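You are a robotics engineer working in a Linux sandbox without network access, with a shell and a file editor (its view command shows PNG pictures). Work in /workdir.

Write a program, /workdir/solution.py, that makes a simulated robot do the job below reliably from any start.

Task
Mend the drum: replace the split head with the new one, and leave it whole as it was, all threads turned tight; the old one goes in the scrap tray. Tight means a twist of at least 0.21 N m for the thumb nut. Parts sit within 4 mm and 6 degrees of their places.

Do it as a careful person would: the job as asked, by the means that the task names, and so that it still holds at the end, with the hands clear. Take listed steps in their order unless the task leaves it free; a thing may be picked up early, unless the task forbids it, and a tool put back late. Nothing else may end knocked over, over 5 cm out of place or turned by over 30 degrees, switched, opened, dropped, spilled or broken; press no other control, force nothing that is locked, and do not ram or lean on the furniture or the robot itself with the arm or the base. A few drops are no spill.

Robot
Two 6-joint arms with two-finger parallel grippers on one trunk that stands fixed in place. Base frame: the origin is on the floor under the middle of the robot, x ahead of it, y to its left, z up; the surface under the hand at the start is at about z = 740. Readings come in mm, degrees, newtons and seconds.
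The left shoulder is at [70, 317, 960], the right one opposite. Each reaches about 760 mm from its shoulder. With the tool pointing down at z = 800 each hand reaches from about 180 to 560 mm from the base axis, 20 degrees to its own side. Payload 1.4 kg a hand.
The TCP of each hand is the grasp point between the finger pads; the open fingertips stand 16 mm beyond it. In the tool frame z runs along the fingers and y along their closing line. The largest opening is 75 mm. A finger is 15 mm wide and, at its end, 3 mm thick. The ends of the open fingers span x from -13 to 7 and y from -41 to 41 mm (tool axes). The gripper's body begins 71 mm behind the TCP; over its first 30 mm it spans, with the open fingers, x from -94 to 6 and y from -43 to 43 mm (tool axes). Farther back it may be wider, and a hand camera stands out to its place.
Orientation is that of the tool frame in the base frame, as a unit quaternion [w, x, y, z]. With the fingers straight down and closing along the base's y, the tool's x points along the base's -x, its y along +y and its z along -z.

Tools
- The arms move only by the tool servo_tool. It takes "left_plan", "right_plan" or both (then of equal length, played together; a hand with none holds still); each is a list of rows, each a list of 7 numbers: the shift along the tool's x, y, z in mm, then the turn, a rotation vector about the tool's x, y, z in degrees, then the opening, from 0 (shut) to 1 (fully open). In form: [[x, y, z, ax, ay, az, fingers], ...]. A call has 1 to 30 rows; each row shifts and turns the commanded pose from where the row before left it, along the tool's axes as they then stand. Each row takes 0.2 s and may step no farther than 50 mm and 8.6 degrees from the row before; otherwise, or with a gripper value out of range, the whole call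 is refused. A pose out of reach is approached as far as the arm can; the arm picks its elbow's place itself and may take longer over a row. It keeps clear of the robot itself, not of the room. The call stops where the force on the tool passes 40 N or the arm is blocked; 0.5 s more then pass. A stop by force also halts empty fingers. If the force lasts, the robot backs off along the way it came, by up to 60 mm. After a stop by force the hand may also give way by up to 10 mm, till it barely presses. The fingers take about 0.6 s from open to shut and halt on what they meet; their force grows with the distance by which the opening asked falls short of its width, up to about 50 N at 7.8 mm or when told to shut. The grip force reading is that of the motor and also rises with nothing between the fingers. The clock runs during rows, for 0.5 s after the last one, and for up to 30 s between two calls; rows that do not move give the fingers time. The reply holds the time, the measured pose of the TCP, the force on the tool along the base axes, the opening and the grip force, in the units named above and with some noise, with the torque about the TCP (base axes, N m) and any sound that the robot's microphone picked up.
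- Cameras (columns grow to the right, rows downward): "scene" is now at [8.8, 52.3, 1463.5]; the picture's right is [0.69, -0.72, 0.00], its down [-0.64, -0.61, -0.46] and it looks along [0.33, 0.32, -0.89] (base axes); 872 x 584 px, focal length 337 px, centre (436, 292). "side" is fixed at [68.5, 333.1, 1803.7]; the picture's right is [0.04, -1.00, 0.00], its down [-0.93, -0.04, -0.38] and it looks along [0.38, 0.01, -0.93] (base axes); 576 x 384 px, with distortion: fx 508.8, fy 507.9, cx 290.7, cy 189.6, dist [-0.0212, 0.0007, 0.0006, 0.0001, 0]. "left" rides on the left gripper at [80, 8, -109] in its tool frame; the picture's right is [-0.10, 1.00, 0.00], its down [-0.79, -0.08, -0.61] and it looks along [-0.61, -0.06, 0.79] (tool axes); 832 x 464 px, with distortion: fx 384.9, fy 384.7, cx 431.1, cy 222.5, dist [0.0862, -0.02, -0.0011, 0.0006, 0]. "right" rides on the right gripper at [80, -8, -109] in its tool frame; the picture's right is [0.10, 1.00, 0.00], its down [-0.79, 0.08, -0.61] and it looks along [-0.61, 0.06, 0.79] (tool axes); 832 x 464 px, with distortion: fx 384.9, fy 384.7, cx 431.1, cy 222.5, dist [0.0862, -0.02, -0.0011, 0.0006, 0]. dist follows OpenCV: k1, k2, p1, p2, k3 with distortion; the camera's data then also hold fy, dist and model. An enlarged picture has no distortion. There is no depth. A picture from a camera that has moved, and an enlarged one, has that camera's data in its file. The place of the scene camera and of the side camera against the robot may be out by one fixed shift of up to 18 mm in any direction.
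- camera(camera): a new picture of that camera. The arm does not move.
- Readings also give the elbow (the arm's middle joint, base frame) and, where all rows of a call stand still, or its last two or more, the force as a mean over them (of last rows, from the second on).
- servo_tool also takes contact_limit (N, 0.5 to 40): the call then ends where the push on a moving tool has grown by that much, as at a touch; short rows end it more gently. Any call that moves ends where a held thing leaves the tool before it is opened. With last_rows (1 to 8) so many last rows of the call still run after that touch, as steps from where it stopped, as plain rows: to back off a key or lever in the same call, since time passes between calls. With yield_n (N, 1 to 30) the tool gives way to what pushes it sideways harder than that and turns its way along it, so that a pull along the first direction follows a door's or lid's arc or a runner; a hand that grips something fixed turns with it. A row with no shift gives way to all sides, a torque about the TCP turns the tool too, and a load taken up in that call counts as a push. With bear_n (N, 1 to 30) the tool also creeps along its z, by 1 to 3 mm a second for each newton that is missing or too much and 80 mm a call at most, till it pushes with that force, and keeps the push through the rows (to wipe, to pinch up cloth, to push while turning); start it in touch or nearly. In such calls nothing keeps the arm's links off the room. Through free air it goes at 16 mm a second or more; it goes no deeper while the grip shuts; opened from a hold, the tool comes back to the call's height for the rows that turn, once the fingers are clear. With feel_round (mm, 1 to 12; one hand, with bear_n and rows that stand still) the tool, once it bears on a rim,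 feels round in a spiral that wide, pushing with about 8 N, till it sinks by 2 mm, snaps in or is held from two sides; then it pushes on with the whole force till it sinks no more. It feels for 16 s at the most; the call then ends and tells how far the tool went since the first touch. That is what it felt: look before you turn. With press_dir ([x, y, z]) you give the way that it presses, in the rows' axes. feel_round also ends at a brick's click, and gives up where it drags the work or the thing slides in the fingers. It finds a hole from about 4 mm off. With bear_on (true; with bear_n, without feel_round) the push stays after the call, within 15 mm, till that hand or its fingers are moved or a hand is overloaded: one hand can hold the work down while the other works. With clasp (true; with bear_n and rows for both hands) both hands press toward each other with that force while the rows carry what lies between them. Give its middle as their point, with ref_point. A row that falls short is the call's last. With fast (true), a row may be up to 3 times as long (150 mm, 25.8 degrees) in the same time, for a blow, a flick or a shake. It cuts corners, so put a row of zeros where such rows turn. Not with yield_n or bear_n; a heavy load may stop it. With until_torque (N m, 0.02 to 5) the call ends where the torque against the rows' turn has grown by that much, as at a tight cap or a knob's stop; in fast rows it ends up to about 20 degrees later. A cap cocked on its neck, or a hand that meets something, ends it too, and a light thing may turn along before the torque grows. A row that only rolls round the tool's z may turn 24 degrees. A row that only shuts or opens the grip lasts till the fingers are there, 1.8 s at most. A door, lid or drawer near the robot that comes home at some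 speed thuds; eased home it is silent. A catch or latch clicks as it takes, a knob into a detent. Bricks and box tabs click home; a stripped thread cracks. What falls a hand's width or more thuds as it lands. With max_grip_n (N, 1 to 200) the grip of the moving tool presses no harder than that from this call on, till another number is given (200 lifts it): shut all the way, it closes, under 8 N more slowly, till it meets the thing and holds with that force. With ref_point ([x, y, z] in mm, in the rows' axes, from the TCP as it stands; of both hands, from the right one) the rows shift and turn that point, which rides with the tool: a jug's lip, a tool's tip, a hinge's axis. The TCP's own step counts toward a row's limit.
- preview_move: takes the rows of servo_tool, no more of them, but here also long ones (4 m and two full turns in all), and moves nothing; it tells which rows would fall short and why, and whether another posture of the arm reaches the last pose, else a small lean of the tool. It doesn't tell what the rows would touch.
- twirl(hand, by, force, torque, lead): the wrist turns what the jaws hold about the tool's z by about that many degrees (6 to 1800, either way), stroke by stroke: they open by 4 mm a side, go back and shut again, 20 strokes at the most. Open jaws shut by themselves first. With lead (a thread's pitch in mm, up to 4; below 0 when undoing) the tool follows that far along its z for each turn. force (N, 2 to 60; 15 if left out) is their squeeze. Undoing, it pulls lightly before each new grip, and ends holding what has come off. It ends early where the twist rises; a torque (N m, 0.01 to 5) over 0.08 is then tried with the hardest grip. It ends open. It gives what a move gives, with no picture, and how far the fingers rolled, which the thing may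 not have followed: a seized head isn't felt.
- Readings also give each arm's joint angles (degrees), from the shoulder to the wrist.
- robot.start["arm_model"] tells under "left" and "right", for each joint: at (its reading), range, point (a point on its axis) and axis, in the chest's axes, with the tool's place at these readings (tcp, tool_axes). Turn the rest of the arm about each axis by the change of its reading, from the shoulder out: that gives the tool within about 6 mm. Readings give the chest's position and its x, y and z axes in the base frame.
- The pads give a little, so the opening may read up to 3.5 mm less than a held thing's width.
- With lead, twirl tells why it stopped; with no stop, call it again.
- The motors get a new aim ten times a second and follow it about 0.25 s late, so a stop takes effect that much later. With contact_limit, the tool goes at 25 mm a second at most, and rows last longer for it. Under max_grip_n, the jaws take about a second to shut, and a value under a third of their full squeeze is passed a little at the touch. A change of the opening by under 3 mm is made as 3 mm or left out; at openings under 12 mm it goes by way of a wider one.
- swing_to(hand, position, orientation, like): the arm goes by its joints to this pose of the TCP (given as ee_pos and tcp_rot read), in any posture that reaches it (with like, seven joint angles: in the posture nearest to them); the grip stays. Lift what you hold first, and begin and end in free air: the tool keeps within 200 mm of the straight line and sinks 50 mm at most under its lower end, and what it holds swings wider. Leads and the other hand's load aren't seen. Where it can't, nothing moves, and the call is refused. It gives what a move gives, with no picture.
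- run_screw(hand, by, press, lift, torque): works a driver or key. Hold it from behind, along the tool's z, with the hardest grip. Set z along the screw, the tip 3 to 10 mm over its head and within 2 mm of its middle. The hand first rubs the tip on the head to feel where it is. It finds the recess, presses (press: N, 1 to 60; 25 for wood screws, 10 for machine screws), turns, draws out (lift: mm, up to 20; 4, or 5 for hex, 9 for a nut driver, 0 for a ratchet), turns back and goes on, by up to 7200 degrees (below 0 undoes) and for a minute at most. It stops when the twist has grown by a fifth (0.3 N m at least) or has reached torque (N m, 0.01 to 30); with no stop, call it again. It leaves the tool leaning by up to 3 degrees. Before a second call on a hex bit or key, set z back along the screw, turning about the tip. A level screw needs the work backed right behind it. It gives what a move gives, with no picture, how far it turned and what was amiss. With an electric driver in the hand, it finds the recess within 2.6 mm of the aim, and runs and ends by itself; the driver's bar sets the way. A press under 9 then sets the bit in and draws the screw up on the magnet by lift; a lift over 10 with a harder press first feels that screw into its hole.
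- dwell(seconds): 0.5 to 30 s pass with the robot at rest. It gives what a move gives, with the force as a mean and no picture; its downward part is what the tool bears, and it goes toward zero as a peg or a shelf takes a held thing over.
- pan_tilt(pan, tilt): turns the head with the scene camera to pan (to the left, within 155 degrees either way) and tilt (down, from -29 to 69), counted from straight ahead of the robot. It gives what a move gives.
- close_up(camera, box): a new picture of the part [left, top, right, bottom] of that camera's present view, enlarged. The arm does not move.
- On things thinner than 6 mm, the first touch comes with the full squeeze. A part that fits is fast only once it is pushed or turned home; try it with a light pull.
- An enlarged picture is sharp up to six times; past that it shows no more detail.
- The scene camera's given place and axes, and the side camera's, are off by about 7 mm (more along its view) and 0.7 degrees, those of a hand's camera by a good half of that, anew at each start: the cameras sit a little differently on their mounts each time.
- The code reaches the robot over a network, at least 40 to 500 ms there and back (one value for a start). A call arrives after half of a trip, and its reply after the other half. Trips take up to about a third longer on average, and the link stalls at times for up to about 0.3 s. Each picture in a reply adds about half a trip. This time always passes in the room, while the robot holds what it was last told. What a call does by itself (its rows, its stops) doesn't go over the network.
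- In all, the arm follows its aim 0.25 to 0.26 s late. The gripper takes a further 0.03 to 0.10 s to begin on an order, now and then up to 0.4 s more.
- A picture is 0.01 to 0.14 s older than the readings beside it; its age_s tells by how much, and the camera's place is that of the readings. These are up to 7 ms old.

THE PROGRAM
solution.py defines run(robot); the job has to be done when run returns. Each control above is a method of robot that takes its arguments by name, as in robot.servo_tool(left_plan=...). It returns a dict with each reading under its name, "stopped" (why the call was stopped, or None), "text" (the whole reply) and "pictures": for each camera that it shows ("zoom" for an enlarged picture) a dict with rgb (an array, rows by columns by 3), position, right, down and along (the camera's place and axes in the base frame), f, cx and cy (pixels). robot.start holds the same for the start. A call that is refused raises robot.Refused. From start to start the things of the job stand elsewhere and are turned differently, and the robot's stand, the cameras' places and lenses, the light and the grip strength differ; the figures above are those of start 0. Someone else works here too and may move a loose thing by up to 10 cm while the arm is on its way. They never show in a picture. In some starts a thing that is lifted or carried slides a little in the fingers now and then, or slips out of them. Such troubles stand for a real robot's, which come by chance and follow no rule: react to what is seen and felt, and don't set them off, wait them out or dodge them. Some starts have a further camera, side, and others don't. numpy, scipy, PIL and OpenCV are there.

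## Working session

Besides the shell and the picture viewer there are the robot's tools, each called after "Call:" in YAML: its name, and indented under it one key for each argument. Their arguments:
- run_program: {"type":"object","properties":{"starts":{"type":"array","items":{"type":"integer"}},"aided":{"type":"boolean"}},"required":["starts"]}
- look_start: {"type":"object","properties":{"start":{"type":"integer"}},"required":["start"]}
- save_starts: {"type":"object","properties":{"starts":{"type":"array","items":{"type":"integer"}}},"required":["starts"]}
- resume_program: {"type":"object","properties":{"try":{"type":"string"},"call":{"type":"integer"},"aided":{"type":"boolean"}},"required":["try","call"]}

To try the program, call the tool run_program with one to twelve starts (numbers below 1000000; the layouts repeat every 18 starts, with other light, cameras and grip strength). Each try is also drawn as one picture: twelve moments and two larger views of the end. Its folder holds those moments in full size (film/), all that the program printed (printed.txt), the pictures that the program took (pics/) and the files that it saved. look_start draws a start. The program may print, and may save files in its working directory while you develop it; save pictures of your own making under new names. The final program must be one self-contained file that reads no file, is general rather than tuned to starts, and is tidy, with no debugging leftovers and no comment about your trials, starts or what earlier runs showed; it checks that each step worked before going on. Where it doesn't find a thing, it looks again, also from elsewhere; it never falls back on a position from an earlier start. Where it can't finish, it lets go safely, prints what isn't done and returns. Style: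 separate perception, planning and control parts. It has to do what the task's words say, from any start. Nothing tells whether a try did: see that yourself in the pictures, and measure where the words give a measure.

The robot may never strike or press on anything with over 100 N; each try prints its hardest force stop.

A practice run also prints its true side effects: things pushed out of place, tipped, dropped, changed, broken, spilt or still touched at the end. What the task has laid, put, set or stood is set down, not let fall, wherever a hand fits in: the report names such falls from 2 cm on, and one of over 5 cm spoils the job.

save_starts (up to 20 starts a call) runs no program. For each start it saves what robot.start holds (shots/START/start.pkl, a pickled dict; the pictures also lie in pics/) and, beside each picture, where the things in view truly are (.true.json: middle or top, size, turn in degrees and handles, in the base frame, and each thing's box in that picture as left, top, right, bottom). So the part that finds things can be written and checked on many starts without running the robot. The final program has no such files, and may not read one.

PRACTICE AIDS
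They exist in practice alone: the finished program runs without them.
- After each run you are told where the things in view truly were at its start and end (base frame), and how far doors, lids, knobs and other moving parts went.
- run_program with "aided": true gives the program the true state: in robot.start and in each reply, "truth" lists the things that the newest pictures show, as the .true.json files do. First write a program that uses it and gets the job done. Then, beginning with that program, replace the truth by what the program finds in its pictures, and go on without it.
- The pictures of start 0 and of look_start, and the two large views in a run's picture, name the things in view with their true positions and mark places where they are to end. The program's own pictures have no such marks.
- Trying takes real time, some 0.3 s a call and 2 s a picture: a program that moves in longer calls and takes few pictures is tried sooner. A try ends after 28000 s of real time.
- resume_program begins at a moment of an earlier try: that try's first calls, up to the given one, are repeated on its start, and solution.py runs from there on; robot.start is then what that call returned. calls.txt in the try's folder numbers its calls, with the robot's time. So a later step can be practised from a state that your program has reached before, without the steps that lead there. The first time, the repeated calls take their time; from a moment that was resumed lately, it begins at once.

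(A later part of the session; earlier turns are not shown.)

```bash
cd /workdir; rm -rf old/src_038; cp -r src old/src_038; grep -n "hoop's place\|head_room\|keep_out" src/*.py dev/*.py | cut -c1-170; cat /tmp/sub.py; cat dev/off.py; cat build.sh
```

```text
src/20_shapes.py:223:          "rest": Block(38, 45), "hoop's place": Block(HOOP.radius, HOOP.height)}
src/45_plans.py:171:def free_places(world, radius, height, near, keep_out=()):
src/45_plans.py:172:    """Bare places on the table for a round thing, the handiest first; keep_out holds balls that the arms need."""
src/45_plans.py:179:    for x in (x for x in keep_out if x[2] - x[3] < TABLE + height + 40):
src/45_plans.py:199:def nut_spots(world, reach, load_pose, near, keep_out):
src/45_plans.py:205:        places = free_places(world, KNOB_RADIUS + 10, NUT_HEIGHT, near, keep_out)
src/45_plans.py:376:def head_room(world, reaches):
src/45_plans.py:396:        world.stand("hoop's place", T @ inv(grip))
src/45_plans.py:398:        world.remove("hoop's place")
src/70_nuts.py:237:    def __init__(self, crew, i, keep_out=()):
src/70_nuts.py:239:        self.i, self.name, self.keep_out = i, NUTS[i], keep_out
src/70_nuts.py:266:        for place, azimuth in itertools.islice(nut_spots(world, arm.reach, arm.load_pose, world.rod(self.i), self.keep_out), 3):
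src/90_job.py:35:        world.remove("hoop's place")
src/90_job.py:38:            world.stand("hoop's place", spot)
src/90_job.py:39:        keep_out = head_room(world, crew.reaches)
src/90_job.py:43:            NutCarry(crew, i, keep_out).stand()
src/90_job.py:44:        world.remove("hoop's place")
dev/e12.py:8:    keep=head_room(W,crew.reaches)
dev/fall.py:29:    W.remove(name); W.remove("hoop's place"); W.touch()
dev/fall_nut.py:15:    crew=load(f'{run}/ck_{ck}.pkl'); W=crew.world; W.remove("hoop's place")
dev/p4.py:6:    K=head_room(W,R); t1=time.time()
dev/p5.py:4:    W,R=make(k); K=head_room(W,R); drum=W.place('drum',HOOP_SEAT)
def sub(path,a,b):
    s=open(path).read(); assert s.count(a)==1,(s.count(a),a); open(path,'w').write(s.replace(a,b))
def cut(path,a,b,new):
    s=open(path).read(); i=s.index(a); j=s.index(b,i); open(path,'w').write(s[:i]+new+s[j:])
import pickle,sys,glob,time,os
def note(*a): pass
exec(''.join(open(f).read() for f in sorted(glob.glob('/workdir/src/*.py'))))
np.set_printoptions(precision=1, suppress=True, linewidth=220)
START=pickle.load(open('/workdir/shots/0/start.pkl','rb'))
def maps():
    if os.path.exists('/workdir/dev/maps.pkl'): return pickle.load(open('/workdir/dev/maps.pkl','rb'))
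    out={}
    for f in sorted(glob.glob('/workdir/runs/01[34]_start*/scene.pkl')):
        data,t=pickle.load(open(f,'rb'))[0]; t=t['things'] if isinstance(t,dict) else t
        pic=head_picture(data); D=find_drum(pic,pic.pose); col=Colours(pic,pic.pose,D); H=find_new_head(pic,pic.pose,col,D); Tr=find_tray(pic,pic.pose,col)
        if H is None: H=upright(686,167,771); continue
        rt=[(D,118,105),(H,100,47)]; w,l=map_table(pic,pic.pose,col,rt); b=table_outline(w)
        for d2,_ in pickle.load(open(f,'rb'))[1:]:
            p2=head_picture(d2); w|=b&map_table(p2,p2.pose,Colours(p2,p2.pose,D),rt)[0]
        c=[x for x in t if x['name']=='drum hoop'][0]['centre']
        out[int(f.split('start')[1].split('/')[0])%18]=(D,H,Tr,w,l,np.r_[np.array(c[:2])-D[:2,3],0])
    pickle.dump(out,open('/workdir/dev/maps.pkl','wb')); return out
#!/bin/bash
# usage: build.sh [dev files...]
cd /workdir; cat src/*.py "$@" > solution.py; python3 -c "import ast;ast.parse(open('solution.py').read())"
```

```bash
cd /workdir; sed -n '/# 474/,$p' runs/038_start243/notes.txt | cut -c1-200 | head -40; cat src/80_heads.py
```

```text
   # 474 servo_tool ['stopped in row 14 (left hand): the held thing left the tool; the commanded pose is now the measured one']
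MISHAP # 474 _send < play < travel < leave_in_tray < scrap_old_head | stopped in row 14 (left hand): the held thing left the tool; the commanded pose is now the measured one
   route 0 32.0
   travel l miss [-0.02  0.38  0.04 -0.21 -0.02 -0.05] fr [0.25 0.66 0.6  0.62 0.34 0.3 ] sag [ 0.08 -0.07 -0.2  -0.09 -0.09 -0.  ]
 look drum s 0.4 # 482 sup 0.84 n 228 sur 0 d [ 1.2  0.  -0.1 -0.1] est [419.2   1.9] -3.2 
  core s 0 # 482 sup 0.82 n 228 sur 0 d [ 0.2  0.   0.1 -0. ]
 look tray s 0.4 # 484 sup 0.60 n 224 sur 7 d [-0.1  0.5 -2.2  0. ] est [ 266.  -265.3] 74.5 
 look new head s 0.4 # 486 sup 0.57 n 335 sur 0 d [-0.   0.  -0.2 -0. ] est [655.7 125.1] -0.0 
 look first nut s 0.4 # 487 sup 0.72 n 100 sur 2 d [ 0.2 -2.6 -0.2 -0. ] est [509.6 112.8] -89.3 
 look second nut s 0.4 # 489 sup 0.72 n 98 sur 1 d [-1.1 -0.6  0.1 -0. ] est [458.9 149.1] 63.6 
 look third nut s 0.4 # 491 sup 0.70 n 87 sur 0 d [-0.7 -0.1  0.  -0. ] est [ 329.5 -101.1] 32.6 
 look fourth nut s 0.4 # 493 sup 0.76 n 105 sur 1 d [ 0.1 -1.5 -0.1 -0. ] est [ 508.2 -150.1] -113.5 
 look hoop s 0.4 # 495 sup 0.70 n 550 sur 4 d [-3.   1.4  0.1 -0.6] est [684.1 344.9] 99.7 
 fallen old head # 497 sup 0.68 n 228 sur 0 est [ 255.  -288.2  751.4] tilt 1 toward 153 
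 fallen old head # 498 sup 0.59 n 226 sur 0 est [ 248.1 -284.   767.8] tilt 3 toward -86 
CHECKPOINT 4 498 lay the new head on the shell t 1067.6 real 1616
HEAD new head left -90 -27 18 -72 10 t 1046.3
   route 0 32.0
   travel l miss [-0.    0.17  0.13  0.38 -0.16 -0.5 ] fr [0.25 0.68 0.58 0.57 0.34 0.3 ] sag [ 0.08 -0.06 -0.18 -0.06 -0.09 -0.  ]
 look new head l 0.4 # 501 sup 0.38 n 281 sur 2 d [-0.1 -2.1  0.4 -0.2] est [658.6 126.6] -0.0 
   route 2 32.0
   travel l miss [-0.05  0.33  0.24 -0.34  0.17 -0.05] fr [0.24 0.73 0.55 0.62 0.32 0.3 ] sag [ 0.08 -0.02 -0.16 -0.09 -0.07 -0.01]
 look new head l 0.4 # 504 sup 0.28 n 152 sur 2 d [-0.1  1.6 -0.1  0.1] est [658.5 126.5] -0.0 
 look new head l 6 # 504 sup 0.29 n 151 sur 1 d [-1.1  1.6  0.5  0. ] est [658.5 126.5] -0.0 
 look new head l 40 # 504 sup 0.29 n 151 sur 0 d [-1.1  1.6  0.5  0. ] est [658.5 126.5] -0.0 
 look new head l 0.4 # 506 sup 0.33 n 186 sur 4 d [-0.1 -1.3  0.3 -0.1] est [658.4 126.7] -0.0 
 look new head l 6 # 506 sup 0.33 n 185 sur 1 d [-1.1 -1.8  0.6 -0. ] est [658.4 126.7] -0.0 
   enter miss [-0.85 -1.32 -0.48] [-2.5  1.   4.1]
   hoist short 5.401381997499357
 held new head # 511 sup 0.47 n 68 moved [-0.   0.1  0.1  0.2 -0.  -0.2] tilt 18.9 w 15.7 est [660.  127.  828.6] 
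 look drum s 0.4 # 513 sup 0.83 n 228 sur 0 d [ 0.  -0.1 -0.1  0. ] est [421.    2.5] -3.1 
  core s 0 # 513 sup 0.82 n 228 sur 0 d [-0.1 -0.1 -0.   0. ]
   route 2 32.0
   travel l miss [-0.07  0.11 -0.39 -0.36 -0.45 -0.17] fr [0.25 0.78 0.45 0.54 0.38 0.28] sag [ 0.07 -0.06 -0.19 -0.14 -0.11 -0.03]
 held new head # 516 sup 0.49 n 68 moved [ 0.2  0.1  0.4 -0.4  0.  -0.1] tilt 10.7 w 15.7 est [422.3  -2.5 866.9] 
 look drum l 0.4 # 517 sup 0.65 n 78 sur 2 d [-2.4 -0.8 -0.5 -0.5] est [420.9   2.5] -3.1 
  core l 0 # 517 sup 0.53 n 85 sur 1 d [-0.2 -0.2 -0.2  0.1]
 look drum s 0.4 # 518 sup 0.83 n 151 sur 0 d [ 0.2  0.1 -0.  -0.1] est [420.7   2.3] -3.0 
  core s 0 # 518 sup 0.82 n 151 sur 0 d [ 0.1  0.1  0.  -0.1]
 sight new head # 518 sup 0.60 n 303 moved [ 1.4 -1.  -0.1 -0.2  0.2  0. ] rel [  1.3  -4.7 119.2] yaw -68.5 tilt 10.8  


# ======================================================================================
# The job: the heads
# ======================================================================================

class HeadWork:
    """Carries a head by its edge, with the hand coming from the side."""

    def __init__(self, crew, name, target):
        self.world, self.eyes, self.name = crew.world, crew.eyes, name
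        self.source = source = "drum" if name in self.world.fitted else name
        if crew.load:
            roll = 90 if crew.arm.load_pose[1, 2] * tool_turn(0, 90, 90)[2, 1] > 0 else -90
            self.taking = self.leaving = plan_side_grip(self.world, crew.arm.reach.holding(), roll, target)[1]
        else:
            _, self.taking, self.leaving = plan_head_move(self.world, crew.reaches, source, target)
        if self.leaving is None:
            raise Mishap(f"no arm can carry the {name} to the {target}")
        fresh = self.leaving.side not in crew.calibrated
        self.arm = crew.take_arm(self.leaving.side)
        if fresh and not crew.load:
            _, *grips = plan_head_move(self.world, [self.arm.reach], source, target)
            self.taking, self.leaving = grips if grips[1] else (self.taking, self.leaving)
        note('HEAD', source, self.taking.side, self.taking.roll, self.taking.azimuth, self.taking.pitch, self.leaving.azimuth, self.leaving.pitch, 't', self.arm.reply['t'])  #DBG

    def enter(self, depth):
        """Bring the open fingers round the head's edge; returns where that edge is."""
        arm, grip = self.arm, self.taking

        def edge(rise=0.0):
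            return grip.edge(self.world.pose(self.name)[:3, 3]) + rise * grip.up
        arm.travel(arm.joints(grip.pose(edge(25), -25, HEAD_CLEAR)), HEAD_CLEAR)
        self.eyes.confirm(arm, self.source)
        arm.glide(grip.pose(edge(-4), -20, HEAD_CLEAR), step=6, free=True)
        self.eyes.look(arm, self.source, doubts=Eyes.DOUBTS[:2])
        T = grip.pose(edge(-4), depth, HEAD_CLEAR)
        arm.glide(T, step=4)
        note('   enter miss', arm.miss(T), arm.force)  #DBG
        if np.linalg.norm(arm.miss(T)) > 9:
            raise Mishap(f"the fingers did not get round the {self.name}")
        return edge()

    def lift(self, depth, rise, drift=(0, 0, 0)):
        """Close on the head, which then lies flat between the pads, and raise it."""
        arm, flat = self.arm, SideGrip(self.arm.name, self.taking.roll, 0, 0)
        arm.grip(0)
        by_ring = arm.width < HEAD_HEIGHT - 5
        arm.hold(self.name, inv(flat.pose(flat.edge(np.zeros(3)), *((5, arm.width + 1) if by_ring else (depth, HEAD_HEIGHT)))))
        self.world.remove(self.name)
        arm.hoist(rise, 6, drift, free=True)
        self.eyes.check_load(arm)

    def tilted(self, edge, lever, more=0.0):
        """Where the near edge is once the head, hinged so far ahead of it, lies along the fingers."""
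        tilt = np.radians(self.taking.pitch + more)
        return edge + lever * (np.sin(tilt) * self.taking.up + (1 - np.cos(tilt)) * self.taking.ahead)

    def take_from_shell(self):
        """Tilt the head up on the lower finger until it lies along the fingers, and only then close them."""
        arm, grip = self.arm, self.taking
        edge = self.enter(SHALLOW - 1)
        self.world.touch()
        arm.glide(grip.pose(edge + 20 * UP, SHALLOW, HEAD_CLEAR), step=4)
        arm.glide(grip.pose(self.tilted(edge, HEAD_RADIUS + SHELL_RADIUS, 1), SHALLOW + 5, HEAD_HEIGHT), step=4)
        self.lift(SHALLOW + 3, 40, 3 * grip.ahead)

    def take_up(self):
        """Likewise for a head whose edge stands free: on its rest, or where it has fallen askew."""
        arm, world, grip = self.arm, self.world, self.taking
        q = plan_view(arm.reach, arm.mount, middle_of(HEAD, world.pose(self.name)), 0, 280, 40)
        if q is not None:
            arm.travel(q, Arm.FULL_WIDTH)
            self.eyes.confirm(arm, self.name)
        edge = self.enter(DEEP)
        if "rest" not in world.standing and self.name == "new head":
            world.stand("rest", world.place(self.name))
        arm.glide(grip.pose(self.tilted(edge, 125), DEEP, HEAD_HEIGHT), step=4)
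        self.lift(DEEP, 45)

    def take(self):
        if self.source == "drum":
            self.take_from_shell()
        elif not self.arm.load:
            self.take_up()

    def open(self):
        """Let the held head down on the lower finger."""
        self.arm.unload()
        self.arm.grip(24)
        self.arm.grip(HEAD_CLEAR)

    def leave_in_tray(self):
        """Stand the far edge on the tray's floor, then lower the near edge on the lower finger."""
        arm, world, grip = self.arm, self.world, self.leaving

        def touching():
            T = grip.pose(tray_edge(world, grip), SHALLOW, HEAD_HEIGHT)
            return shift(z=TABLE + TRAY_FLOOR - apply(T @ arm.load_pose, HEAD.rim)[:, 2].min()) @ T
        self.eyes.look(self.eyes.scene, "tray")
        arm.travel(arm.joints(shift(z=35) @ touching()))
        self.eyes.check_load(arm)
        self.eyes.confirm(arm, "tray")
        arm.glide(shift(z=-5) @ touching(), step=5)
        edge, rises = tray_edge(world, grip), np.arange(10.0, 30, 3)
        self.open()
        free = arm.reach.ease([grip.pose(edge + rise * UP, SHALLOW, HEAD_CLEAR) for rise in rises], HEAD_CLEAR) > 3
        rise = rises[np.argmax(free)] if free.any() else rises[-1]
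        world.stand(self.name, shift(*(edge + HEAD_RADIUS * grip.ahead)), (8, 8, 1))
        arm.glide(grip.pose(edge + rise * UP, SHALLOW, HEAD_CLEAR), step=5)
        arm.glide(grip.pose(edge + (rise + 4) * UP, -12, HEAD_CLEAR), step=4)
        arm.glide(grip.pose(edge + 70 * UP, -12, HEAD_CLEAR), step=10)

    def lay_on_shell(self):
        """Hook the far side of the collar over the shell, then let the near side down on the lower finger."""
        arm, world, grip = self.arm, self.world, self.leaving

        def hooking(beyond, above):
            """The tool pose that has the collar's far lip so far beyond and above the shell's far rim."""
            lying = grip.turn @ arm.load_pose
            lip = apply(lying, SHELL_RADIUS * unit((grip.ahead @ lying[:3, :3]) * [1, 1, 0]))
            return shift(*(world.place("drum", SHELL_TOP + above)[:3, 3] + (SHELL_RADIUS + beyond) * grip.ahead - lip)) @ grip.turn
        self.eyes.look(self.eyes.scene, "drum")
        arm.travel(arm.joints(hooking(4, 35)))
        for above in (10, -10):
            self.eyes.check_load(arm)
            self.eyes.look(arm, "drum", doubts=Eyes.DOUBTS[:2])
            self.eyes.sight(arm)
            arm.glide(hooking(4, above), step=4)
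        arm.glide(hooking(-5, -13), step=2)
        world.touch()
        world.fitted[self.name] = SEATS[self.name]
        edge, across = grip.edge(world.place("drum", HEAD_SEAT)[:3, 3]), np.cross(UP, grip.ahead)
        edge += across * ((hooking(0, 0)[:3, 3] - edge) @ across)
        self.open()
        for rise, depth, step in ((SHELL_TOP - HEAD_SEAT + 6, 5, 4), (-3, 3, 3), (-3, -20, 5), (30, -25, 10)):
            arm.glide(grip.pose(edge + rise * UP, depth, HEAD_CLEAR), step=step)


def nudge_head(crew, name, T):
    """Push a head that lies askew on the shell, with the pose T in the drum's frame, toward its seat."""
    world = crew.world
    side, (high, clear, centred) = needed(plan_nudge(world, crew.reaches, crew.arm.name, T), f"no finger can push the {name} over")
    world.fitted[name] = T
    arm = crew.take_arm(side)
    arm.travel(arm.joints(world.place("drum") @ high), 0)
    crew.eyes.confirm(arm, "drum")
    arm.settle(world.place("drum") @ clear, 8, free=True)
    arm.glide(world.place("drum") @ centred, step=2)
    note('NUDGE', side, untwist(T), 'miss', arm.miss(world.place("drum") @ centred), arm.force)  #DBG
    world.touch()
    world.fitted[name] = SEATS[name]
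    for stop in (clear, high):
        arm.glide(world.place("drum") @ stop, step=8)
```

```bash
cd /workdir; cat src/60_eyes.py src/27_fallen.py
```

```text
# ======================================================================================
# Perception in action: the cameras keep the world up to date
# ======================================================================================

class Eyes:
    """Takes pictures with the scene camera or a hand's camera, the viewer, and measures things in them."""

    DOUBTS = ((0.4, 0.2, 0.2), (6, 5, 0.27), (40, 15, 0.3))     # a thing's move in mm and degrees; support needed
    ROD_DOUBTS = ((0, 0, 0.3), (2, 5, 0.42), (3, 18, 0.42))     # the same for the drum's turn, which only its rods show
    LOOSE = np.array([1.5, 1.5, 0.3, 0.2, 0.2, 0.7])            # play of the head and the hoop on the shell
    COARSE = np.array([2, 2, 6, 0.5, 0.5, 0.5])                 # error of a fit of the tray, whose walls are thick
    SLIP = {NUT: ((3, 0.8, 3, 2.5, 4, 0.1), PINCH), HOOP: ((3, 0.5, 2, 2, 3, 1.5), PINCH),
            HEAD: ((3, 0.7, 3, 4, 0.1, 2), TIPS)}               # how a held part may shift, and about which point

    def __init__(self, world, scene, arms):
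        self.world, self.estimator, self.scene, self.arms = world, world.estimator, scene, arms

    def view(self, viewer, centre=None, radius=0.0):
        """A picture without the robot's own parts, enlarged round a ball if one is given."""
        box = None
        if centre is not None:
            if viewer is self.scene:
                viewer.face(centre)
            box = viewer.lens.box_round(apply(inv(self.estimator.camera(viewer)), centre), radius)
        pic = viewer.picture(box)
        for arm in self.arms if viewer is self.scene else ():
            centres, radii = arm.reach.bulk(arm.q)
            pic.block_balls(apply(inv(self.estimator.camera(viewer)), centres), radii)
        return pic

    def view_of(self, viewer, name, margin=25.0):
        shape = SHAPES[name]
        if viewer is not self.scene:
            return self.view(viewer)
        return self.view(viewer, middle_of(shape, self.world.pose(name)), shape.radius + margin)

    def _in_the_way(self, viewer, name):
        """(shape, pose in the camera's frame) of what may hide a thing."""
        back, world = inv(self.estimator.camera(viewer)), self.world
        others = [(SHAPES[arm.load], back @ arm.tool @ arm.load_pose) for arm in self.arms if arm.load not in (None, name)]
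        return others + [(drum_shape(world.fitted), back @ world.place("drum"))] * (name != "drum")

    def _hide_other_knobs(self, viewer, pic, name):
        world, back = self.world, inv(self.estimator.camera(viewer))
        knobs = [apply(back @ world.pose(other), (NUT_HEIGHT - 7) * UP) for other in NUTS
                 if other != name and (other in world.fitted or other in world.standing)]
        pic.block_balls(knobs, np.full(len(knobs), KNOB_RADIUS + 4))

    def _mute_drum(self, viewer, pic):
        """Take the round edges of the drum and its head out of a picture, since they look like the hoop's."""
        drum = inv(self.estimator.camera(viewer)) @ self.world.place("drum")
        points = np.vstack([circle(radius, z, 1.0)[:, :3] for radius, z in DRUM_CIRCLES])
        pic.mute(apply(drum, points[~drum_shape(self.world.fitted).hides(points, inv(drum)[:3, 3])]), 1.3)

    def _measure(self, viewer, pic, name, shape, noise, doubts):
        """Fit a level thing, allowing for ever larger moves until it is found well, and take the result in."""
        estimator, level = self.estimator, self.world.pose(name)[2, 3] - TABLE
        others, before = self._in_the_way(viewer, name), estimator.P
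        best, after = None, before
        for mm, degrees, least in doubts:
            estimator.P = before.copy()
            estimator.doubt(name, mm, degrees)
            fit = locate(pic, shape, *estimator.expect(viewer, name, level, noise), others)
            seen(self, viewer, name, pic, shape, fit, others, mm, level, noise)  #DBG
            if fit.holds(least) and fit.found > 12 + mm + 1.5 * degrees and (best is None or fit.merit > 1.15 * best.merit):
                best, after = fit, estimator.P
            if best and best.support > 0.36:
                break
        estimator.P = after
        if best:
            estimator.observe(viewer, name, level, noise, best)
        return best is not None

    def _measure_toppled(self, viewer, pic, name):
        shape, T, camera = FALLEN[name], self.world.pose(name), self.estimator.camera(viewer)
        middle = shift(*middle_of(shape, T))
        centred, others = Group([(shape, inv(middle) @ T)]), self._in_the_way(viewer, name)
        fit = locate(pic, centred, inv(camera) @ middle, np.diag(np.square([6, 6, 3 + shape.radius / 20, 5, 5, 7])), others)
        T = camera @ fit.T @ inv(middle) @ T
        fallen(name, pic, fit, T, camera, others)  #DBG
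        return self._accept(name, fit, T, shape.likely)

    def _accept(self, name, fit, T, least):
        good = fit.holds(least) and fit.count > (50 if name in NUTS else 140) and self.world.possible(name, T)
        if good:
            self.world.lay(name, T)
        return good

    def _measure_drum(self, viewer, pic, doubts):
        """First as a whole, then by its rods and nuts alone. A drum that has moved untouched has a new home."""
        world, before = self.world, self.world.astray()
        if not self._measure(viewer, pic, "drum", drum_shape(world.fitted), viewer.NOISE + self.LOOSE, doubts):
            return False
        if flat_distance(before[:3, 3], world.astray()[:3, 3]) > 20:
            pic = self.view_of(viewer, "drum")
            self._measure(viewer, pic, "drum", drum_shape(world.fitted), viewer.NOISE + self.LOOSE, ((10, 15, 0.3),))
        self._measure(viewer, pic, "drum", drum_shape(world.fitted, muted=(HEAD, HOOP)), viewer.NOISE, self.ROD_DOUBTS)
        if not world.touched and flat_distance(before[:3, 3], world.astray()[:3, 3]) > 20:
            self.estimator.mark("home", "drum")
        world.touched = False
        return True

    def look(self, viewer, name, pic=None, doubts=DOUBTS):
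        """Measure where a thing stands; returns whether it was seen. A part that may topple must fit well."""
        pic = pic or self.view_of(viewer, name)
        if name == "drum":
            return self._measure_drum(viewer, pic, doubts)
        if name in NUTS:
            self._hide_other_knobs(viewer, pic, name)
        if self.world.toppled(name):
            return self._measure_toppled(viewer, pic, name)
        if name in AS_FOUND:
            doubts = [(mm, degrees, SHAPES[name].likely) for mm, degrees, _ in doubts[:2]]
        return self._measure(viewer, pic, name, SHAPES[name], viewer.NOISE + self.COARSE * (name == "tray"), doubts)

    def search(self, viewer, name, near, radius):
        """Find a part that may lie in any way within a radius of a point; returns whether it was seen."""
        shape, world, hints = FALLEN[name], self.world, []
        for radius in (radius, 25):
            pic = self.view(viewer, near, max(radius + shape.radius + 15, 75 * (viewer is not self.scene)))
            self._hide_other_knobs(viewer, pic, name)
            camera, others = self.estimator.camera(viewer), self._in_the_way(viewer, name)
            if name == "hoop":
                self._mute_drum(viewer, pic)
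            fit, T = FallenSearch(pic, camera, name, world, others).best(near, radius, hints)
            fallen(name, pic, fit, T, camera, others)  #DBG
            if not fit.holds(0.2):
                break
            near, hints = middle_of(shape, T), [T]
        return self._accept(name, fit, T, shape.sure)

    def confirm(self, arm, name):
        """Measure a thing that the hand has come to; it must still be about where it was.
        One that a search has just found may be out of sight behind the hand."""
        before, just_found = inv(arm.tool) @ self.world.pose(name), name in self.world.just_found
        self.world.just_found.discard(name)
        if not (self.look(arm, name) or self.look(self.scene, name) or just_found):
            if name in AS_FOUND:
                self.world.lose(name, self.world.pose(name))
            raise Mishap(f"the {name} is not seen where it was")
        if flat_distance((arm.tool @ before)[:3, 3], self.world.pose(name)[:3, 3]) > 20:
            raise Mishap(f"the {name} has moved")

    def check_load(self, arm, pic=None):
        """Measure how the held part sits between the fingers; it must still be there."""
        shape, (sigma, pivot) = SHAPES[arm.load], self.SLIP[SHAPES[arm.load]]
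        if not arm.gripping:
            raise Mishap(f"the {arm.load} is not between the fingers")
        if pic is None:
            pic = self.view(arm, middle_of(NUT, arm.tool @ arm.load_pose), 52) if shape is NUT else self.view(arm)
        centred = Group([(shape, shift(*-pivot) @ arm.load_pose)])
        fit = locate_held(pic, centred, inv(arm.mount) @ shift(*pivot), sigma)
        held(self, arm, pic, centred, fit, pivot)  #DBG
        if fit.holds(0.33):
            arm.hold(arm.load, arm.mount @ fit.T @ shift(*-pivot) @ arm.load_pose)

    def sight(self, arm):
        """Measure the held part against the drum in one picture from the scene camera; returns whether it could."""
        pic = self.view(self.scene, self.world.place("drum", 75)[:3, 3], 135)
        self.look(self.scene, "drum", pic, self.DOUBTS[:2])
        camera = self.estimator.camera(self.scene)
        guess, others = inv(camera) @ arm.tool @ arm.load_pose, self._in_the_way(self.scene, arm.load)
        fit = locate_held(pic, SHAPES[arm.load], guess, (4, 4, 2, 2, 2, 2), others)
        if arm.load == "hoop":
            fit = best_spin(pic, HOOP, fit, (2, 2, 1, 1, 1, 2), others)
        sighted(self, arm, pic, guess, fit, others)  #DBG
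        if fit.holds(0.3):
            arm.hold(arm.load, inv(arm.tool) @ camera @ fit.T)
        return fit.holds(0.3)

    def rod_tip(self, arm, i):
        """Where the tip of a rod is, from a picture that also shows the nut which the hand holds over it."""
        tip = self.world.rod(i, ROD_TOP)
        pic = self.view(arm, tip + 28 * UP, 42)
        self.check_load(arm, pic)
        guess, others = inv(arm.camera) @ shift(*tip), [(NUT, inv(arm.mount) @ arm.load_pose)]
        fit = locate(pic, ROD_TIP, guess, np.diag(np.square([2, 2, 0.3, 1.5, 1.5, 0.1])), others)
        note('   tip', Logged.count, 'sup %.2f n %d' % (fit.support, fit.count), (arm.camera @ fit.T)[:3, 3] - tip)  #DBG
        overlay('t', pic, ROD_TIP, fit.T, others)  #DBG
        return (arm.camera @ fit.T)[:3, 3] if fit.holds(0.5) else tip

    def fitted_pose(self, viewer, name):
        """The pose in the drum's frame of a part that should sit on the drum; None if it is not seen there."""
        world = self.world
        pic = self.view_of(viewer, "drum")
        self.look(viewer, "drum", pic)
        drum = inv(self.estimator.camera(viewer)) @ world.place("drum")
        others = [(drum_shape({other: T for other, T in world.fitted.items() if other != name}), drum)]
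        fit = locate_held(pic, SHAPES[name], drum @ world.fitted.get(name, SEATS[name]), (5, 5, 4, 3, 3, 1.5), others)
        note(' fitted', name, Logged.count, 'sup %.2f n %d' % (fit.support, fit.count), untwist(inv(drum @ SEATS[name]) @ fit.T))  #DBG
        overlay('f', pic, SHAPES[name], fit.T, others)  #DBG
        return inv(drum) @ fit.T if fit.holds(0.3) else None


# ======================================================================================
# Perception: parts that have fallen or been moved
# ======================================================================================

class FallenSearch:
    """Searches one picture for a part that may lie in any way that the world allows, on any of a few levels."""

    LEVELS = (2.0, NEW_HEAD_LEVEL, 52.0, SHELL_TOP)

    def __init__(self, pic, camera, name, world, others):
        self.pic, self.camera, self.name, self.world, self.others = pic, camera, name, world, others
        self.shape, self.eye = FALLEN[name], camera[:3, 3]
        self.attitudes = [rested(self.shape, turn(z=360 * k / count) @ turn(y=tilt) @ shift(z=-self.shape.height / 2), 0)
                          for tilt, count in self.shape.tilts.items() for k in range(count)]

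    def credible(self, T, slack):
        """A ring that is seen edge-on would match any straight edge."""
        edge_on = self.name not in NUTS and abs(unit(self.eye - T[:3, 3]) @ T[:3, 2]) < 0.25
        return not edge_on and self.world.possible(self.name, T, slack)

    def guesses(self, near, radius):
        """Yields a pose for each attitude where its edges match best within a radius of a point, the best first."""
        eye, back, out = self.eye, inv(self.camera), []
        scale = self.pic.f[0] / np.linalg.norm(near - eye)
        cell = int(np.clip(max(2.5 * scale, radius * scale / 40), 2, 8))
        ground = max(self.world.ground(near + radius * s * direction(a)) for a in range(0, 360, 30) for s in (0, 0.5, 1))
        for attitude, level in itertools.product(self.attitudes, [level for level in self.LEVELS if level < ground + 8]):
            height = TABLE + level + middle_of(self.shape, attitude)[2]
            at = eye + (near - eye) * (height - eye[2]) / (near[2] - eye[2])
            T = shift(at[0], at[1], TABLE + level) @ attitude
            for score, count, S in best_shifts(self.pic, ROUND[self.name], back @ T, radius * scale, cell, ()):
                ray = middle_of(self.shape, self.camera @ S) - eye
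                if ray[2] < 0:
                    out.append((score - 0.2 * count, shift(*(eye + ray * (height - eye[2]) / ray[2] - at)) @ T))
        return (T for _, T in sorted(out, key=lambda guess: -guess[0]) if self.credible(T, 22))

    def refined(self, shape, T, reaches):
        """(fit, pose); the part may turn about its middle, and rise by a small share of its size."""
        middle = shift(*middle_of(shape, T))
        prior, tipping = inv(self.camera) @ middle, 2 if abs(T[2, 2]) > 0.999 else 8
        sigma = [10, 10, 3 + shape.radius / 8, tipping, tipping, 10]
        fit = refine(self.pic, Group([(shape, inv(middle) @ T)]), prior, prior, np.diag(1 / np.square(sigma)),
                     reaches, self.others)
        return fit, self.camera @ fit.T @ inv(middle) @ T

    def ranked(self, shape, starts, reaches, slack=12.0):
        """The credible (fit, pose) pairs that some starts lead to, the best first, and last the first start unfitted."""
        pairs = [self.refined(shape, T, reaches) for T in starts]
        pairs.sort(key=lambda pair: -pair[0].evidence)
        return [pair for pair in pairs if self.credible(pair[1], slack)] + [(Fit(T), T) for T in starts[:1]]

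    def polished(self, T):
        """The best (fit, pose) at any spin, and among the poses that look much alike: nearer, farther or a little tilted."""
        fit, T = self.ranked(self.shape, [T @ turn(z=spin) for spin in self.shape.spins], (8, 5, 3, 3), 22)[0]
        for _ in range(2):
            middle = shift(*middle_of(self.shape, T))
            step = self.shape.radius / 6 * unit(middle[:3, 3] - self.eye)
            starts = [shift(*(k * step)) @ T for k in (0, -1, 1, -2, 2)]
            starts += [middle @ turn(*(9 * direction(way))) @ inv(middle) @ T for way in range(0, 360, 60)]
            fit, T = self.ranked(self.shape, starts, (6, 4, 3, 3))[0]
        return fit, T

    def best(self, near, radius, hints=()):
        """The best (fit, pose) within a radius of a point; hints are poses that are worth trying."""
        def first_unlike(poses, count, mark, apart):
            out = []
            for T in poses:
                out += [T] * all(np.linalg.norm(mark(T) - mark(other)) > apart for other in out)
                if len(out) == count:
                    break
            return out

        def middle(T):
            return middle_of(self.shape, T)

        places = first_unlike(self.guesses(near, radius), 3, middle, 30)
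        starts = [T for place in places for T in itertools.islice(self.guesses(middle(place), 25), 14)]
        rough = [T for _, T in self.ranked(ROUND[self.name], starts, (10, 7, 5, 3, 3), 22)]
        rough = first_unlike([*hints, *rough], 4, lambda T: np.r_[middle(T), 80 * T[:3, 2]], 12)
        return max(map(self.polished, rough), key=lambda pair: pair[0].evidence, default=(Fit(np.eye(4)), np.eye(4)))
```

```bash
cd /workdir; sed -n 1,40p src/20_shapes.py; grep -n "HEAD\b\|class Head" -A0 src/20_shapes.py; sed -n 150,249p src/20_shapes.py
```

```text
# ======================================================================================
# Perception: the shapes of the parts
# ======================================================================================

TABLE = 740.0
PLATE = np.array([(-60, -410, 870), (152, 410, 895.0)])  # corners of the robot's shoulder plate
ROD_CIRCLE, ROD_TOP = 99.0, 86.0
HEAD_SEAT, HOOP_SEAT, NUT_SEAT = 60.8, 68.8, 71.8       # undersides of the parts above the table
SHELL_RADIUS, SHELL_TOP = 76.0, 74.8
HEAD_RADIUS, HEAD_HEIGHT = 84.5, 16.0
HOOP_WALL, HOOP_HEIGHT, EAR_REACH = 82.6, 24.0, 109.0
NUT_HEIGHT, KNOB_RADIUS, KNOB_FOOT = 37.2, 14.1, 23.3
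NUT_LYING = 72.0                                        # tilt of a nut that lies on its side
THREAD = 6.5                                            # mm, and so turns, from a nut's seat to where it comes free
NEW_HEAD_LEVEL = 31.0                                   # underside of the new head on its rest
TRAY_HALF, TRAY_FLOOR, TRAY_HEIGHT = 115.0, 4.0, 30.0
LEAFLET_HEIGHT = 270.0
DRUM_CIRCLES = ((84, 0), (84, 5), (84.5, HEAD_SEAT), (84.5, HEAD_SEAT + 8), (79, HEAD_SEAT + 8), (78.9, HEAD_SEAT + 16))
QUARTERS = [turn(z=90 * i) for i in range(4)]
RING_TILTS = {0: 1, 8: 6, 16: 12, 24: 16, 32: 20, 40: 24}   # ways to lie: a tilt, and in how many directions it is tried


class Group:
    """Shapes that move as one; the muted ones only hide the others."""

    def __init__(self, parts, muted=()):
        self.parts, self.muted = list(parts), list(muted)

    def edges(self, eye):
        return np.vstack([moved_rows(T, shape.edges(apply(inv(T), eye))) for shape, T in self.parts])

    def hides(self, P, eye):
        hidden = np.zeros(len(P), bool)
        for shape, T in self.parts + self.muted:
            hidden |= shape.hides(apply(inv(T), P), apply(inv(T), eye))
        return hidden


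106:class Head:
--
220:NUT, ROD_TIP, HOOP, HEAD, BARE_SHELL, TRAY = Nut(), RodTip(), Hoop(), Head(), Shell(), Tray()
--
222:SHAPES = {"drum": BARE_SHELL, "tray": TRAY, "old head": HEAD, "new head": HEAD, "hoop": HOOP, **dict.fromkeys(NUTS, NUT),
    def __init__(self):
        def square(half, z):
            return [moved_rows(T, polyline([(half, -half, z), (half, half, z)], 5)) for T in QUARTERS]
        self.rows = np.vstack(square(TRAY_HALF, TRAY_HEIGHT) + square(TRAY_HALF, 0) + square(TRAY_HALF - 5, TRAY_FLOOR))

    def edges(self, eye):
        return self.rows

    def hides(self, P, eye):
        lo, hi = (TRAY_HALF - 4.5, 0.5 - TRAY_HALF, 0.3), (TRAY_HALF - 0.5, TRAY_HALF - 0.5, TRAY_HEIGHT - 0.5)
        return np.any([behind_box(apply(T, P), apply(T, eye), lo, hi) for T in QUARTERS], 0)


class Fingers:
    """Both fingers at an opening, in the tool's frame."""

    SECTIONS = ((16, -5, 2.7), (1.5, -18, 5.2), (-11, -27, 7.4), (-48, -62, 22.4), (-62, -94, 22.8))  # z, -x end, thickness

    def __init__(self, width):
        self.half = width / 2

    def edges(self, eye):
        rows = []
        for s in (-1, 1):
            back = [(6, s * (self.half + t), z) for z, _, t in self.SECTIONS[:4]]
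            face = [(x, s * self.half, z) for z, x in ((16, 6), (16, -5), (1.5, -18))]
            rows += [polyline(back, 1.0, dark=(0, -s, 0)), polyline(face, 1.5, dark=(0, s, 0)),
                     polyline([(6, s * self.half, 16), back[0]], 0.4, dark=(0, 0, -1))]
        return np.vstack(rows)

    def hides(self, P, eye):
        return np.zeros(len(P), bool)

    def hulls(self):
        """Convex pieces that together hold the fingers and the gripper's body."""
        out = [np.array([(x, y, z) for x in (6, -94) for y in (-62, 62) for z in (-61, -85)], float)]
        for s in (-1, 1):
            corners = [[(x, s * (self.half + y), z) for x in (6, x0) for y in (0, t)] for z, x0, t in self.SECTIONS]
            out += [np.array(a + b, float) for a, b in zip(corners[:-1], corners[1:])]
        return out


class Block:
    """An upright cylinder that is only kept clear of."""

    def __init__(self, radius, height):
        self.radius, self.height = radius, height


def middle_of(shape, T):
    return apply(T, shape.height / 2 * UP)


def rested(shape, T, z):
    """A part's pose, raised or lowered until its lowest point is at a height."""
    return shift(z=z - apply(T, shape.rim)[:, 2].min()) @ T


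def nut_at_rest(T):
    """How a nut comes to stand or lie on the table when it is let go in a pose."""
    if tilt_of(T) > 20:
        tilt = NUT_LYING if tilt_of(T) < 125 else 180
        T = upright(*apply(T, KNOB_FOOT * UP), heading(T[:, 2])) @ turn(y=tilt) @ shift(z=-KNOB_FOOT)
    return rested(NUT, T, TABLE)


def rod_pose(i, height=0.0):
    return QUARTERS[i] @ shift(ROD_CIRCLE, 0, height)


NUT, ROD_TIP, HOOP, HEAD, BARE_SHELL, TRAY = Nut(), RodTip(), Hoop(), Head(), Shell(), Tray()
NUTS = ("first nut", "second nut", "third nut", "fourth nut")
SHAPES = {"drum": BARE_SHELL, "tray": TRAY, "old head": HEAD, "new head": HEAD, "hoop": HOOP, **dict.fromkeys(NUTS, NUT),
          "rest": Block(38, 45), "hoop's place": Block(HOOP.radius, HOOP.height)}
FALLEN = {**SHAPES, "hoop": FallenHoop()}
ROUND = {**SHAPES, "hoop": FallenHoop(ears=())}         # what looks the same at any spin of a part
SEATS = {"old head": shift(z=HEAD_SEAT), "new head": shift(z=HEAD_SEAT), "hoop": shift(z=HOOP_SEAT),
         **{name: rod_pose(i, NUT_SEAT) for i, name in enumerate(NUTS)}}
AS_FOUND = {name: T for name, T in SEATS.items() if name != "new head"}


def near_seat(name, T):
    """Whether a part with this pose in the drum's frame (None: unseen) is on its rod, on the shell or over the rods."""
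    if T is None:
        return False
    off = T[:3, 3] - SEATS[name][:3, 3]
    if name in NUTS:
        return np.hypot(*off[:2]) < 5 and off[2] < THREAD + 5
    return np.linalg.norm(off) < (5 if name == "hoop" else 28) and tilt_of(T) < (3 if name == "hoop" else 16)


def on_seat(name, T):
    """Whether a part with this pose in the drum's frame (None: unseen) sits in its place."""
    return T is not None and np.linalg.norm(T[:3, 3] - SEATS[name][:3, 3]) < 5 and (name in NUTS or tilt_of(T) < 2.3)


def drum_shape(fitted, muted=()):
    """The shell with the parts that are on it, given as their poses by name."""
    parts = [(BARE_SHELL, np.eye(4))] + [(SHAPES[name], T) for name, T in fitted.items()]
    return Group([part for part in parts if part[0] not in muted], [part for part in parts if part[0] in muted])
```

```bash
cd /workdir; sed -n 40,125p src/20_shapes.py; cat dev/fall.py; cat dev/fall.sh
```

```text
class Nut:
    """Thumb nut; the origin is the middle of the barrel's open end."""

    radius, height = KNOB_RADIUS, NUT_HEIGHT
    rim = np.vstack([circle(r, z, 12)[:, :3] for r, z in ((6.6, 0), (KNOB_RADIUS, KNOB_FOOT), (KNOB_RADIUS, NUT_HEIGHT - 1))])
    tilts, spins = {0: 1, 40: 8, NUT_LYING: 16, 100: 8, 135: 8, 180: 1}, (0,)
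    likely, sure = 0.36, 0.52   # shares of its edges that must match: where it is expected, and anywhere else

    def edges(self, eye):
        r = KNOB_RADIUS
        knob = [(r - 1, KNOB_FOOT), (r, KNOB_FOOT + 1), (r, NUT_HEIGHT - 2.1), (r - 2.1, NUT_HEIGHT)]
        barrel = outline([(6.6, 0), (6.6, KNOB_FOOT)], eye, 0.8, ends=(True, False))
        apart = ~behind_cylinder(barrel[:, :3], eye, r + 1, KNOB_FOOT - 0.5, NUT_HEIGHT)
        return np.vstack([outline(knob, eye, 1.5, dark=1), barrel[apart]])

    def hides(self, P, eye):
        return (behind_cylinder(P, eye, 13.2, KNOB_FOOT + 0.5, NUT_HEIGHT - 1.5)
                | behind_cylinder(P, eye, 6.2, 0.3, KNOB_FOOT))


class RodTip:
    """The end of a rod that stands out over the hoop; the origin is the middle of its flat top."""

    def edges(self, eye):
        return np.vstack([outline([(2.95, -13), (2.95, -1.1), (2, 0)], eye, 0.5, ends=(False, False)),
                          circle(2, 0, 0.3)])

    def hides(self, P, eye):
        return np.zeros(len(P), bool)


class Hoop:
    """Hoop with four ears; the origin is the middle of its underside."""

    radius, height = EAR_REACH - 8, HOOP_HEIGHT
    rim = np.vstack([circle(89, 0, 25)[:, :3], [EAR_REACH * direction(90 * i) for i in range(4)]])
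    tilts, spins = RING_TILTS, range(0, 90, 6)
    likely, sure = 0.3, 0.35
    EAR = [(89, -10, 3), (109, -10, 3), (109, 10, 3), (89, 10, 3)]

    def __init__(self):
        self.rows = np.vstack([circle(81.1, HOOP_HEIGHT, dark=(1, 0)), circle(84.1, HOOP_HEIGHT, dark=(-1, 0)),
                               circle(89, 3, 5), circle(89, 0, 5), *(moved_rows(T, polyline(self.EAR)) for T in QUARTERS)])

    def edges(self, eye):
        return self.rows

    def hides(self, P, eye):
        hidden = np.zeros(len(P), bool)
        for r, z0, z1 in ((81.6, 0, 23.5), (83.6, 0, 23.5), (86, 0.4, 2.6), (88.4, 0.4, 2.6)):
            hidden |= behind_cylinder(P, eye, r, z0, z1, hollow=True)
        for T in QUARTERS:
            hidden |= behind_box(apply(T, P), apply(T, eye), (85, -9.6, 0.4), (108.6, 9.6, 2.6))
        return hidden


class FallenHoop(Hoop):
    """The hoop as it looks when it lies in any way; the top of its wall, dark otherwise, may then shine."""

    def __init__(self, ears=QUARTERS):
        ear = np.vstack([polyline(self.EAR, 1.5), moved_rows(shift(ROD_CIRCLE), circle(4.5, 3, 1.5))])
        self.rows = np.vstack([circle(81.1, HOOP_HEIGHT, 4), circle(81.1, 0, 4), circle(84.1, HOOP_HEIGHT, 5),
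                               circle(89, 3, 5), circle(89, 0, 5), *(moved_rows(T, ear) for T in ears)])


class Head:
    """Drum head: a film over a ring; the origin is the middle of the ring's underside."""

    radius, height, rim = HEAD_RADIUS, HEAD_HEIGHT, circle(HEAD_RADIUS, 0, 25)[:, :3]
    tilts, spins = RING_TILTS, (0,)
    likely, sure = 0.3, 0.35

    def __init__(self):
        self.rows = np.vstack([circle(78.9, HEAD_HEIGHT, dark=(1, -1)),
                               circle(HEAD_RADIUS, 8, 4), circle(HEAD_RADIUS, 0, 4)])

    def edges(self, eye):
        """Seen edge-on, the far side of the film could be taken for the near side of the ring, so it is left out."""
        edge_on = abs(eye[2] - HEAD_HEIGHT / 2) < 0.15 * np.hypot(*eye[:2])
        return self.rows[self.rows[:, :2] @ eye[:2] > HEAD_RADIUS ** 2] if edge_on else self.rows

    def hides(self, P, eye):
        return behind_cylinder(P, eye, 78.4, 1, HEAD_HEIGHT - 0.3) | behind_cylinder(P, eye, 84, 0.3, 7.7)


# offline test of the fallen-part search on recorded pictures
import sys,re,glob,time
exec(open('/workdir/dev/ck.py').read())
import json
def seen(*a): pass
import functools
@functools.cache
def numbers(R):
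    L=_pickle.load(open(R+'/log.pkl','rb')); nums=sorted({int(os.path.basename(f).split('_')[0]) for f in glob.glob(R+'/pics/*.png')})
    calls=[i for i,(n,kw,r) in enumerate(L) if r.get('pictures')]
    if len(nums)==len(calls)-1: calls=calls[1:]
    return dict(zip(calls,nums))
def data(run,n):
    n=numbers(run)[n]
    f=glob.glob(f'{run}/pics/{n:03d}_*.json')[0]; d=json.load(open(f)); d['rgb']=cv2.imread(f[:-4]+'png')[...,::-1]; return d
def cases():
    for run in sorted(glob.glob('/workdir/runs/03[4-9]_*')):
        ck=None; last=None
        for l in open(run+'/notes.txt'):
            if l.startswith('CHECKPOINT'): ck=l.split()[1]
            m=re.match(r' fallen (hoop|new head|old head) # (\d+) sup (\S+).*true \[(.*)\] (\S+) (\S+)',l)
            if not m or int(m[2]) not in numbers(run): continue
            true=np.array(eval(m[4])); d=data(run,int(m[2]))
            if d['position'][2]<1300 or last is not None and np.linalg.norm(true-last)<8: continue
            last=true; yield run,ck,m[1],int(m[2]),true,int(m[5]),int(m[6])
def setup(run,ck,name,n):
    crew=load(f'{run}/ck_{ck}.pkl'); W=crew.world; W.just_found=set(); W.missed=[]
    if name=='new head': W.stand('rest',W.place(name))
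    W.remove(name); W.remove("hoop's place"); W.touch()
    L=_pickle.load(open(run+'/log.pkl','rb'))
    def true(nm,upto):
        for _,_,r in L[upto::-1]:
            for x in (r.get('truth') or {'things':[]})['things'] if isinstance(r.get('truth'),dict) else r.get('truth') or []:
                if x['name']==nm: return x
    est=[re.search(r'# (\d+) .*est \[ *(\S+) +(\S+) *\] (\S+)',l) for l in open(run+'/notes.txt') if l.startswith(' look drum')]
    m=[m for m in est if int(m[1])<n][-1]
    W.estimator.put('drum',upright(float(m[2]),float(m[3]),TABLE,float(m[4])))
    pic=head_picture(data(run,n)); crew.scene.given=pic.pose
    crew.eyes.view=lambda *a: pic; crew.eyes.look(crew.scene,'drum',pic,Eyes.DOUBTS[:2])
    t=true('split head' if name=='hoop' and ck=='2' else 'small drum shell',n)
    return crew,W,pic,W.place('drum')[:3,3]*[1,1,0]-np.array(t['centre'])*[1,1,0]
if __name__=='__main__':
  for k,(run,ck,name,n,true,yaw,tilt) in enumerate(cases()):
    if len(sys.argv)>1 and k%2!=int(sys.argv[1]) or not eval(os.environ.get('ONLY','1')): continue
    crew,W,pic,off=setup(run,ck,name,n); out=[]
    def fallen(name,pic,fit,T,camera,others): out.append((fit,T,pic,camera,others))
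    def view(viewer,centre=None,radius=0):
        p=head_picture(data(run,n)); crew.scene.given=p.pose; return p
    crew.eyes.view=view; t=time.time()
    near=W.place("drum",90)[:3,3] if ck=="2" else W.place("rest",46)[:3,3] if name=="new head" else true+[35,-25,0]
    ok=crew.eyes.search(crew.scene,name,near,130); fit,T,pic,camera,others=out[-1]
    e=middle_of(SHAPES[name],T)-off-true
    print(k,run[-12:],n,name[:4],'ok' if ok else 'NO','sup %.2f n %d'%(fit.support,fit.count),'err',e.round().astype(int),'tilt %.0f/%d'%(tilt_of(T),tilt),'%.0fs'%(time.time()-t),'***'*int(np.linalg.norm(e)>7),flush=True)
    img=np.ascontiguousarray(pic.rgb[...,::-1]).copy()
    for p in visible_edges(pic,SHAPES[name],inv(camera)@T,others)[1]: cv2.circle(img,tuple(np.rint(p*16).astype(int)),12,(0,0,255),-1,cv2.LINE_AA,4)
    cv2.imwrite(f'/tmp/fall_{k}.jpg',img)
cd /workdir; (python3 dev/fall.py 0 > /tmp/a.txt 2>/tmp/err.txt & python3 dev/fall.py 1 > /tmp/b.txt 2>/dev/null; wait); sort -n /tmp/a.txt /tmp/b.txt | sed 's/  */ /g; s/_start/_/' | cut -c1-100; tail -3 /tmp/err.txt
```

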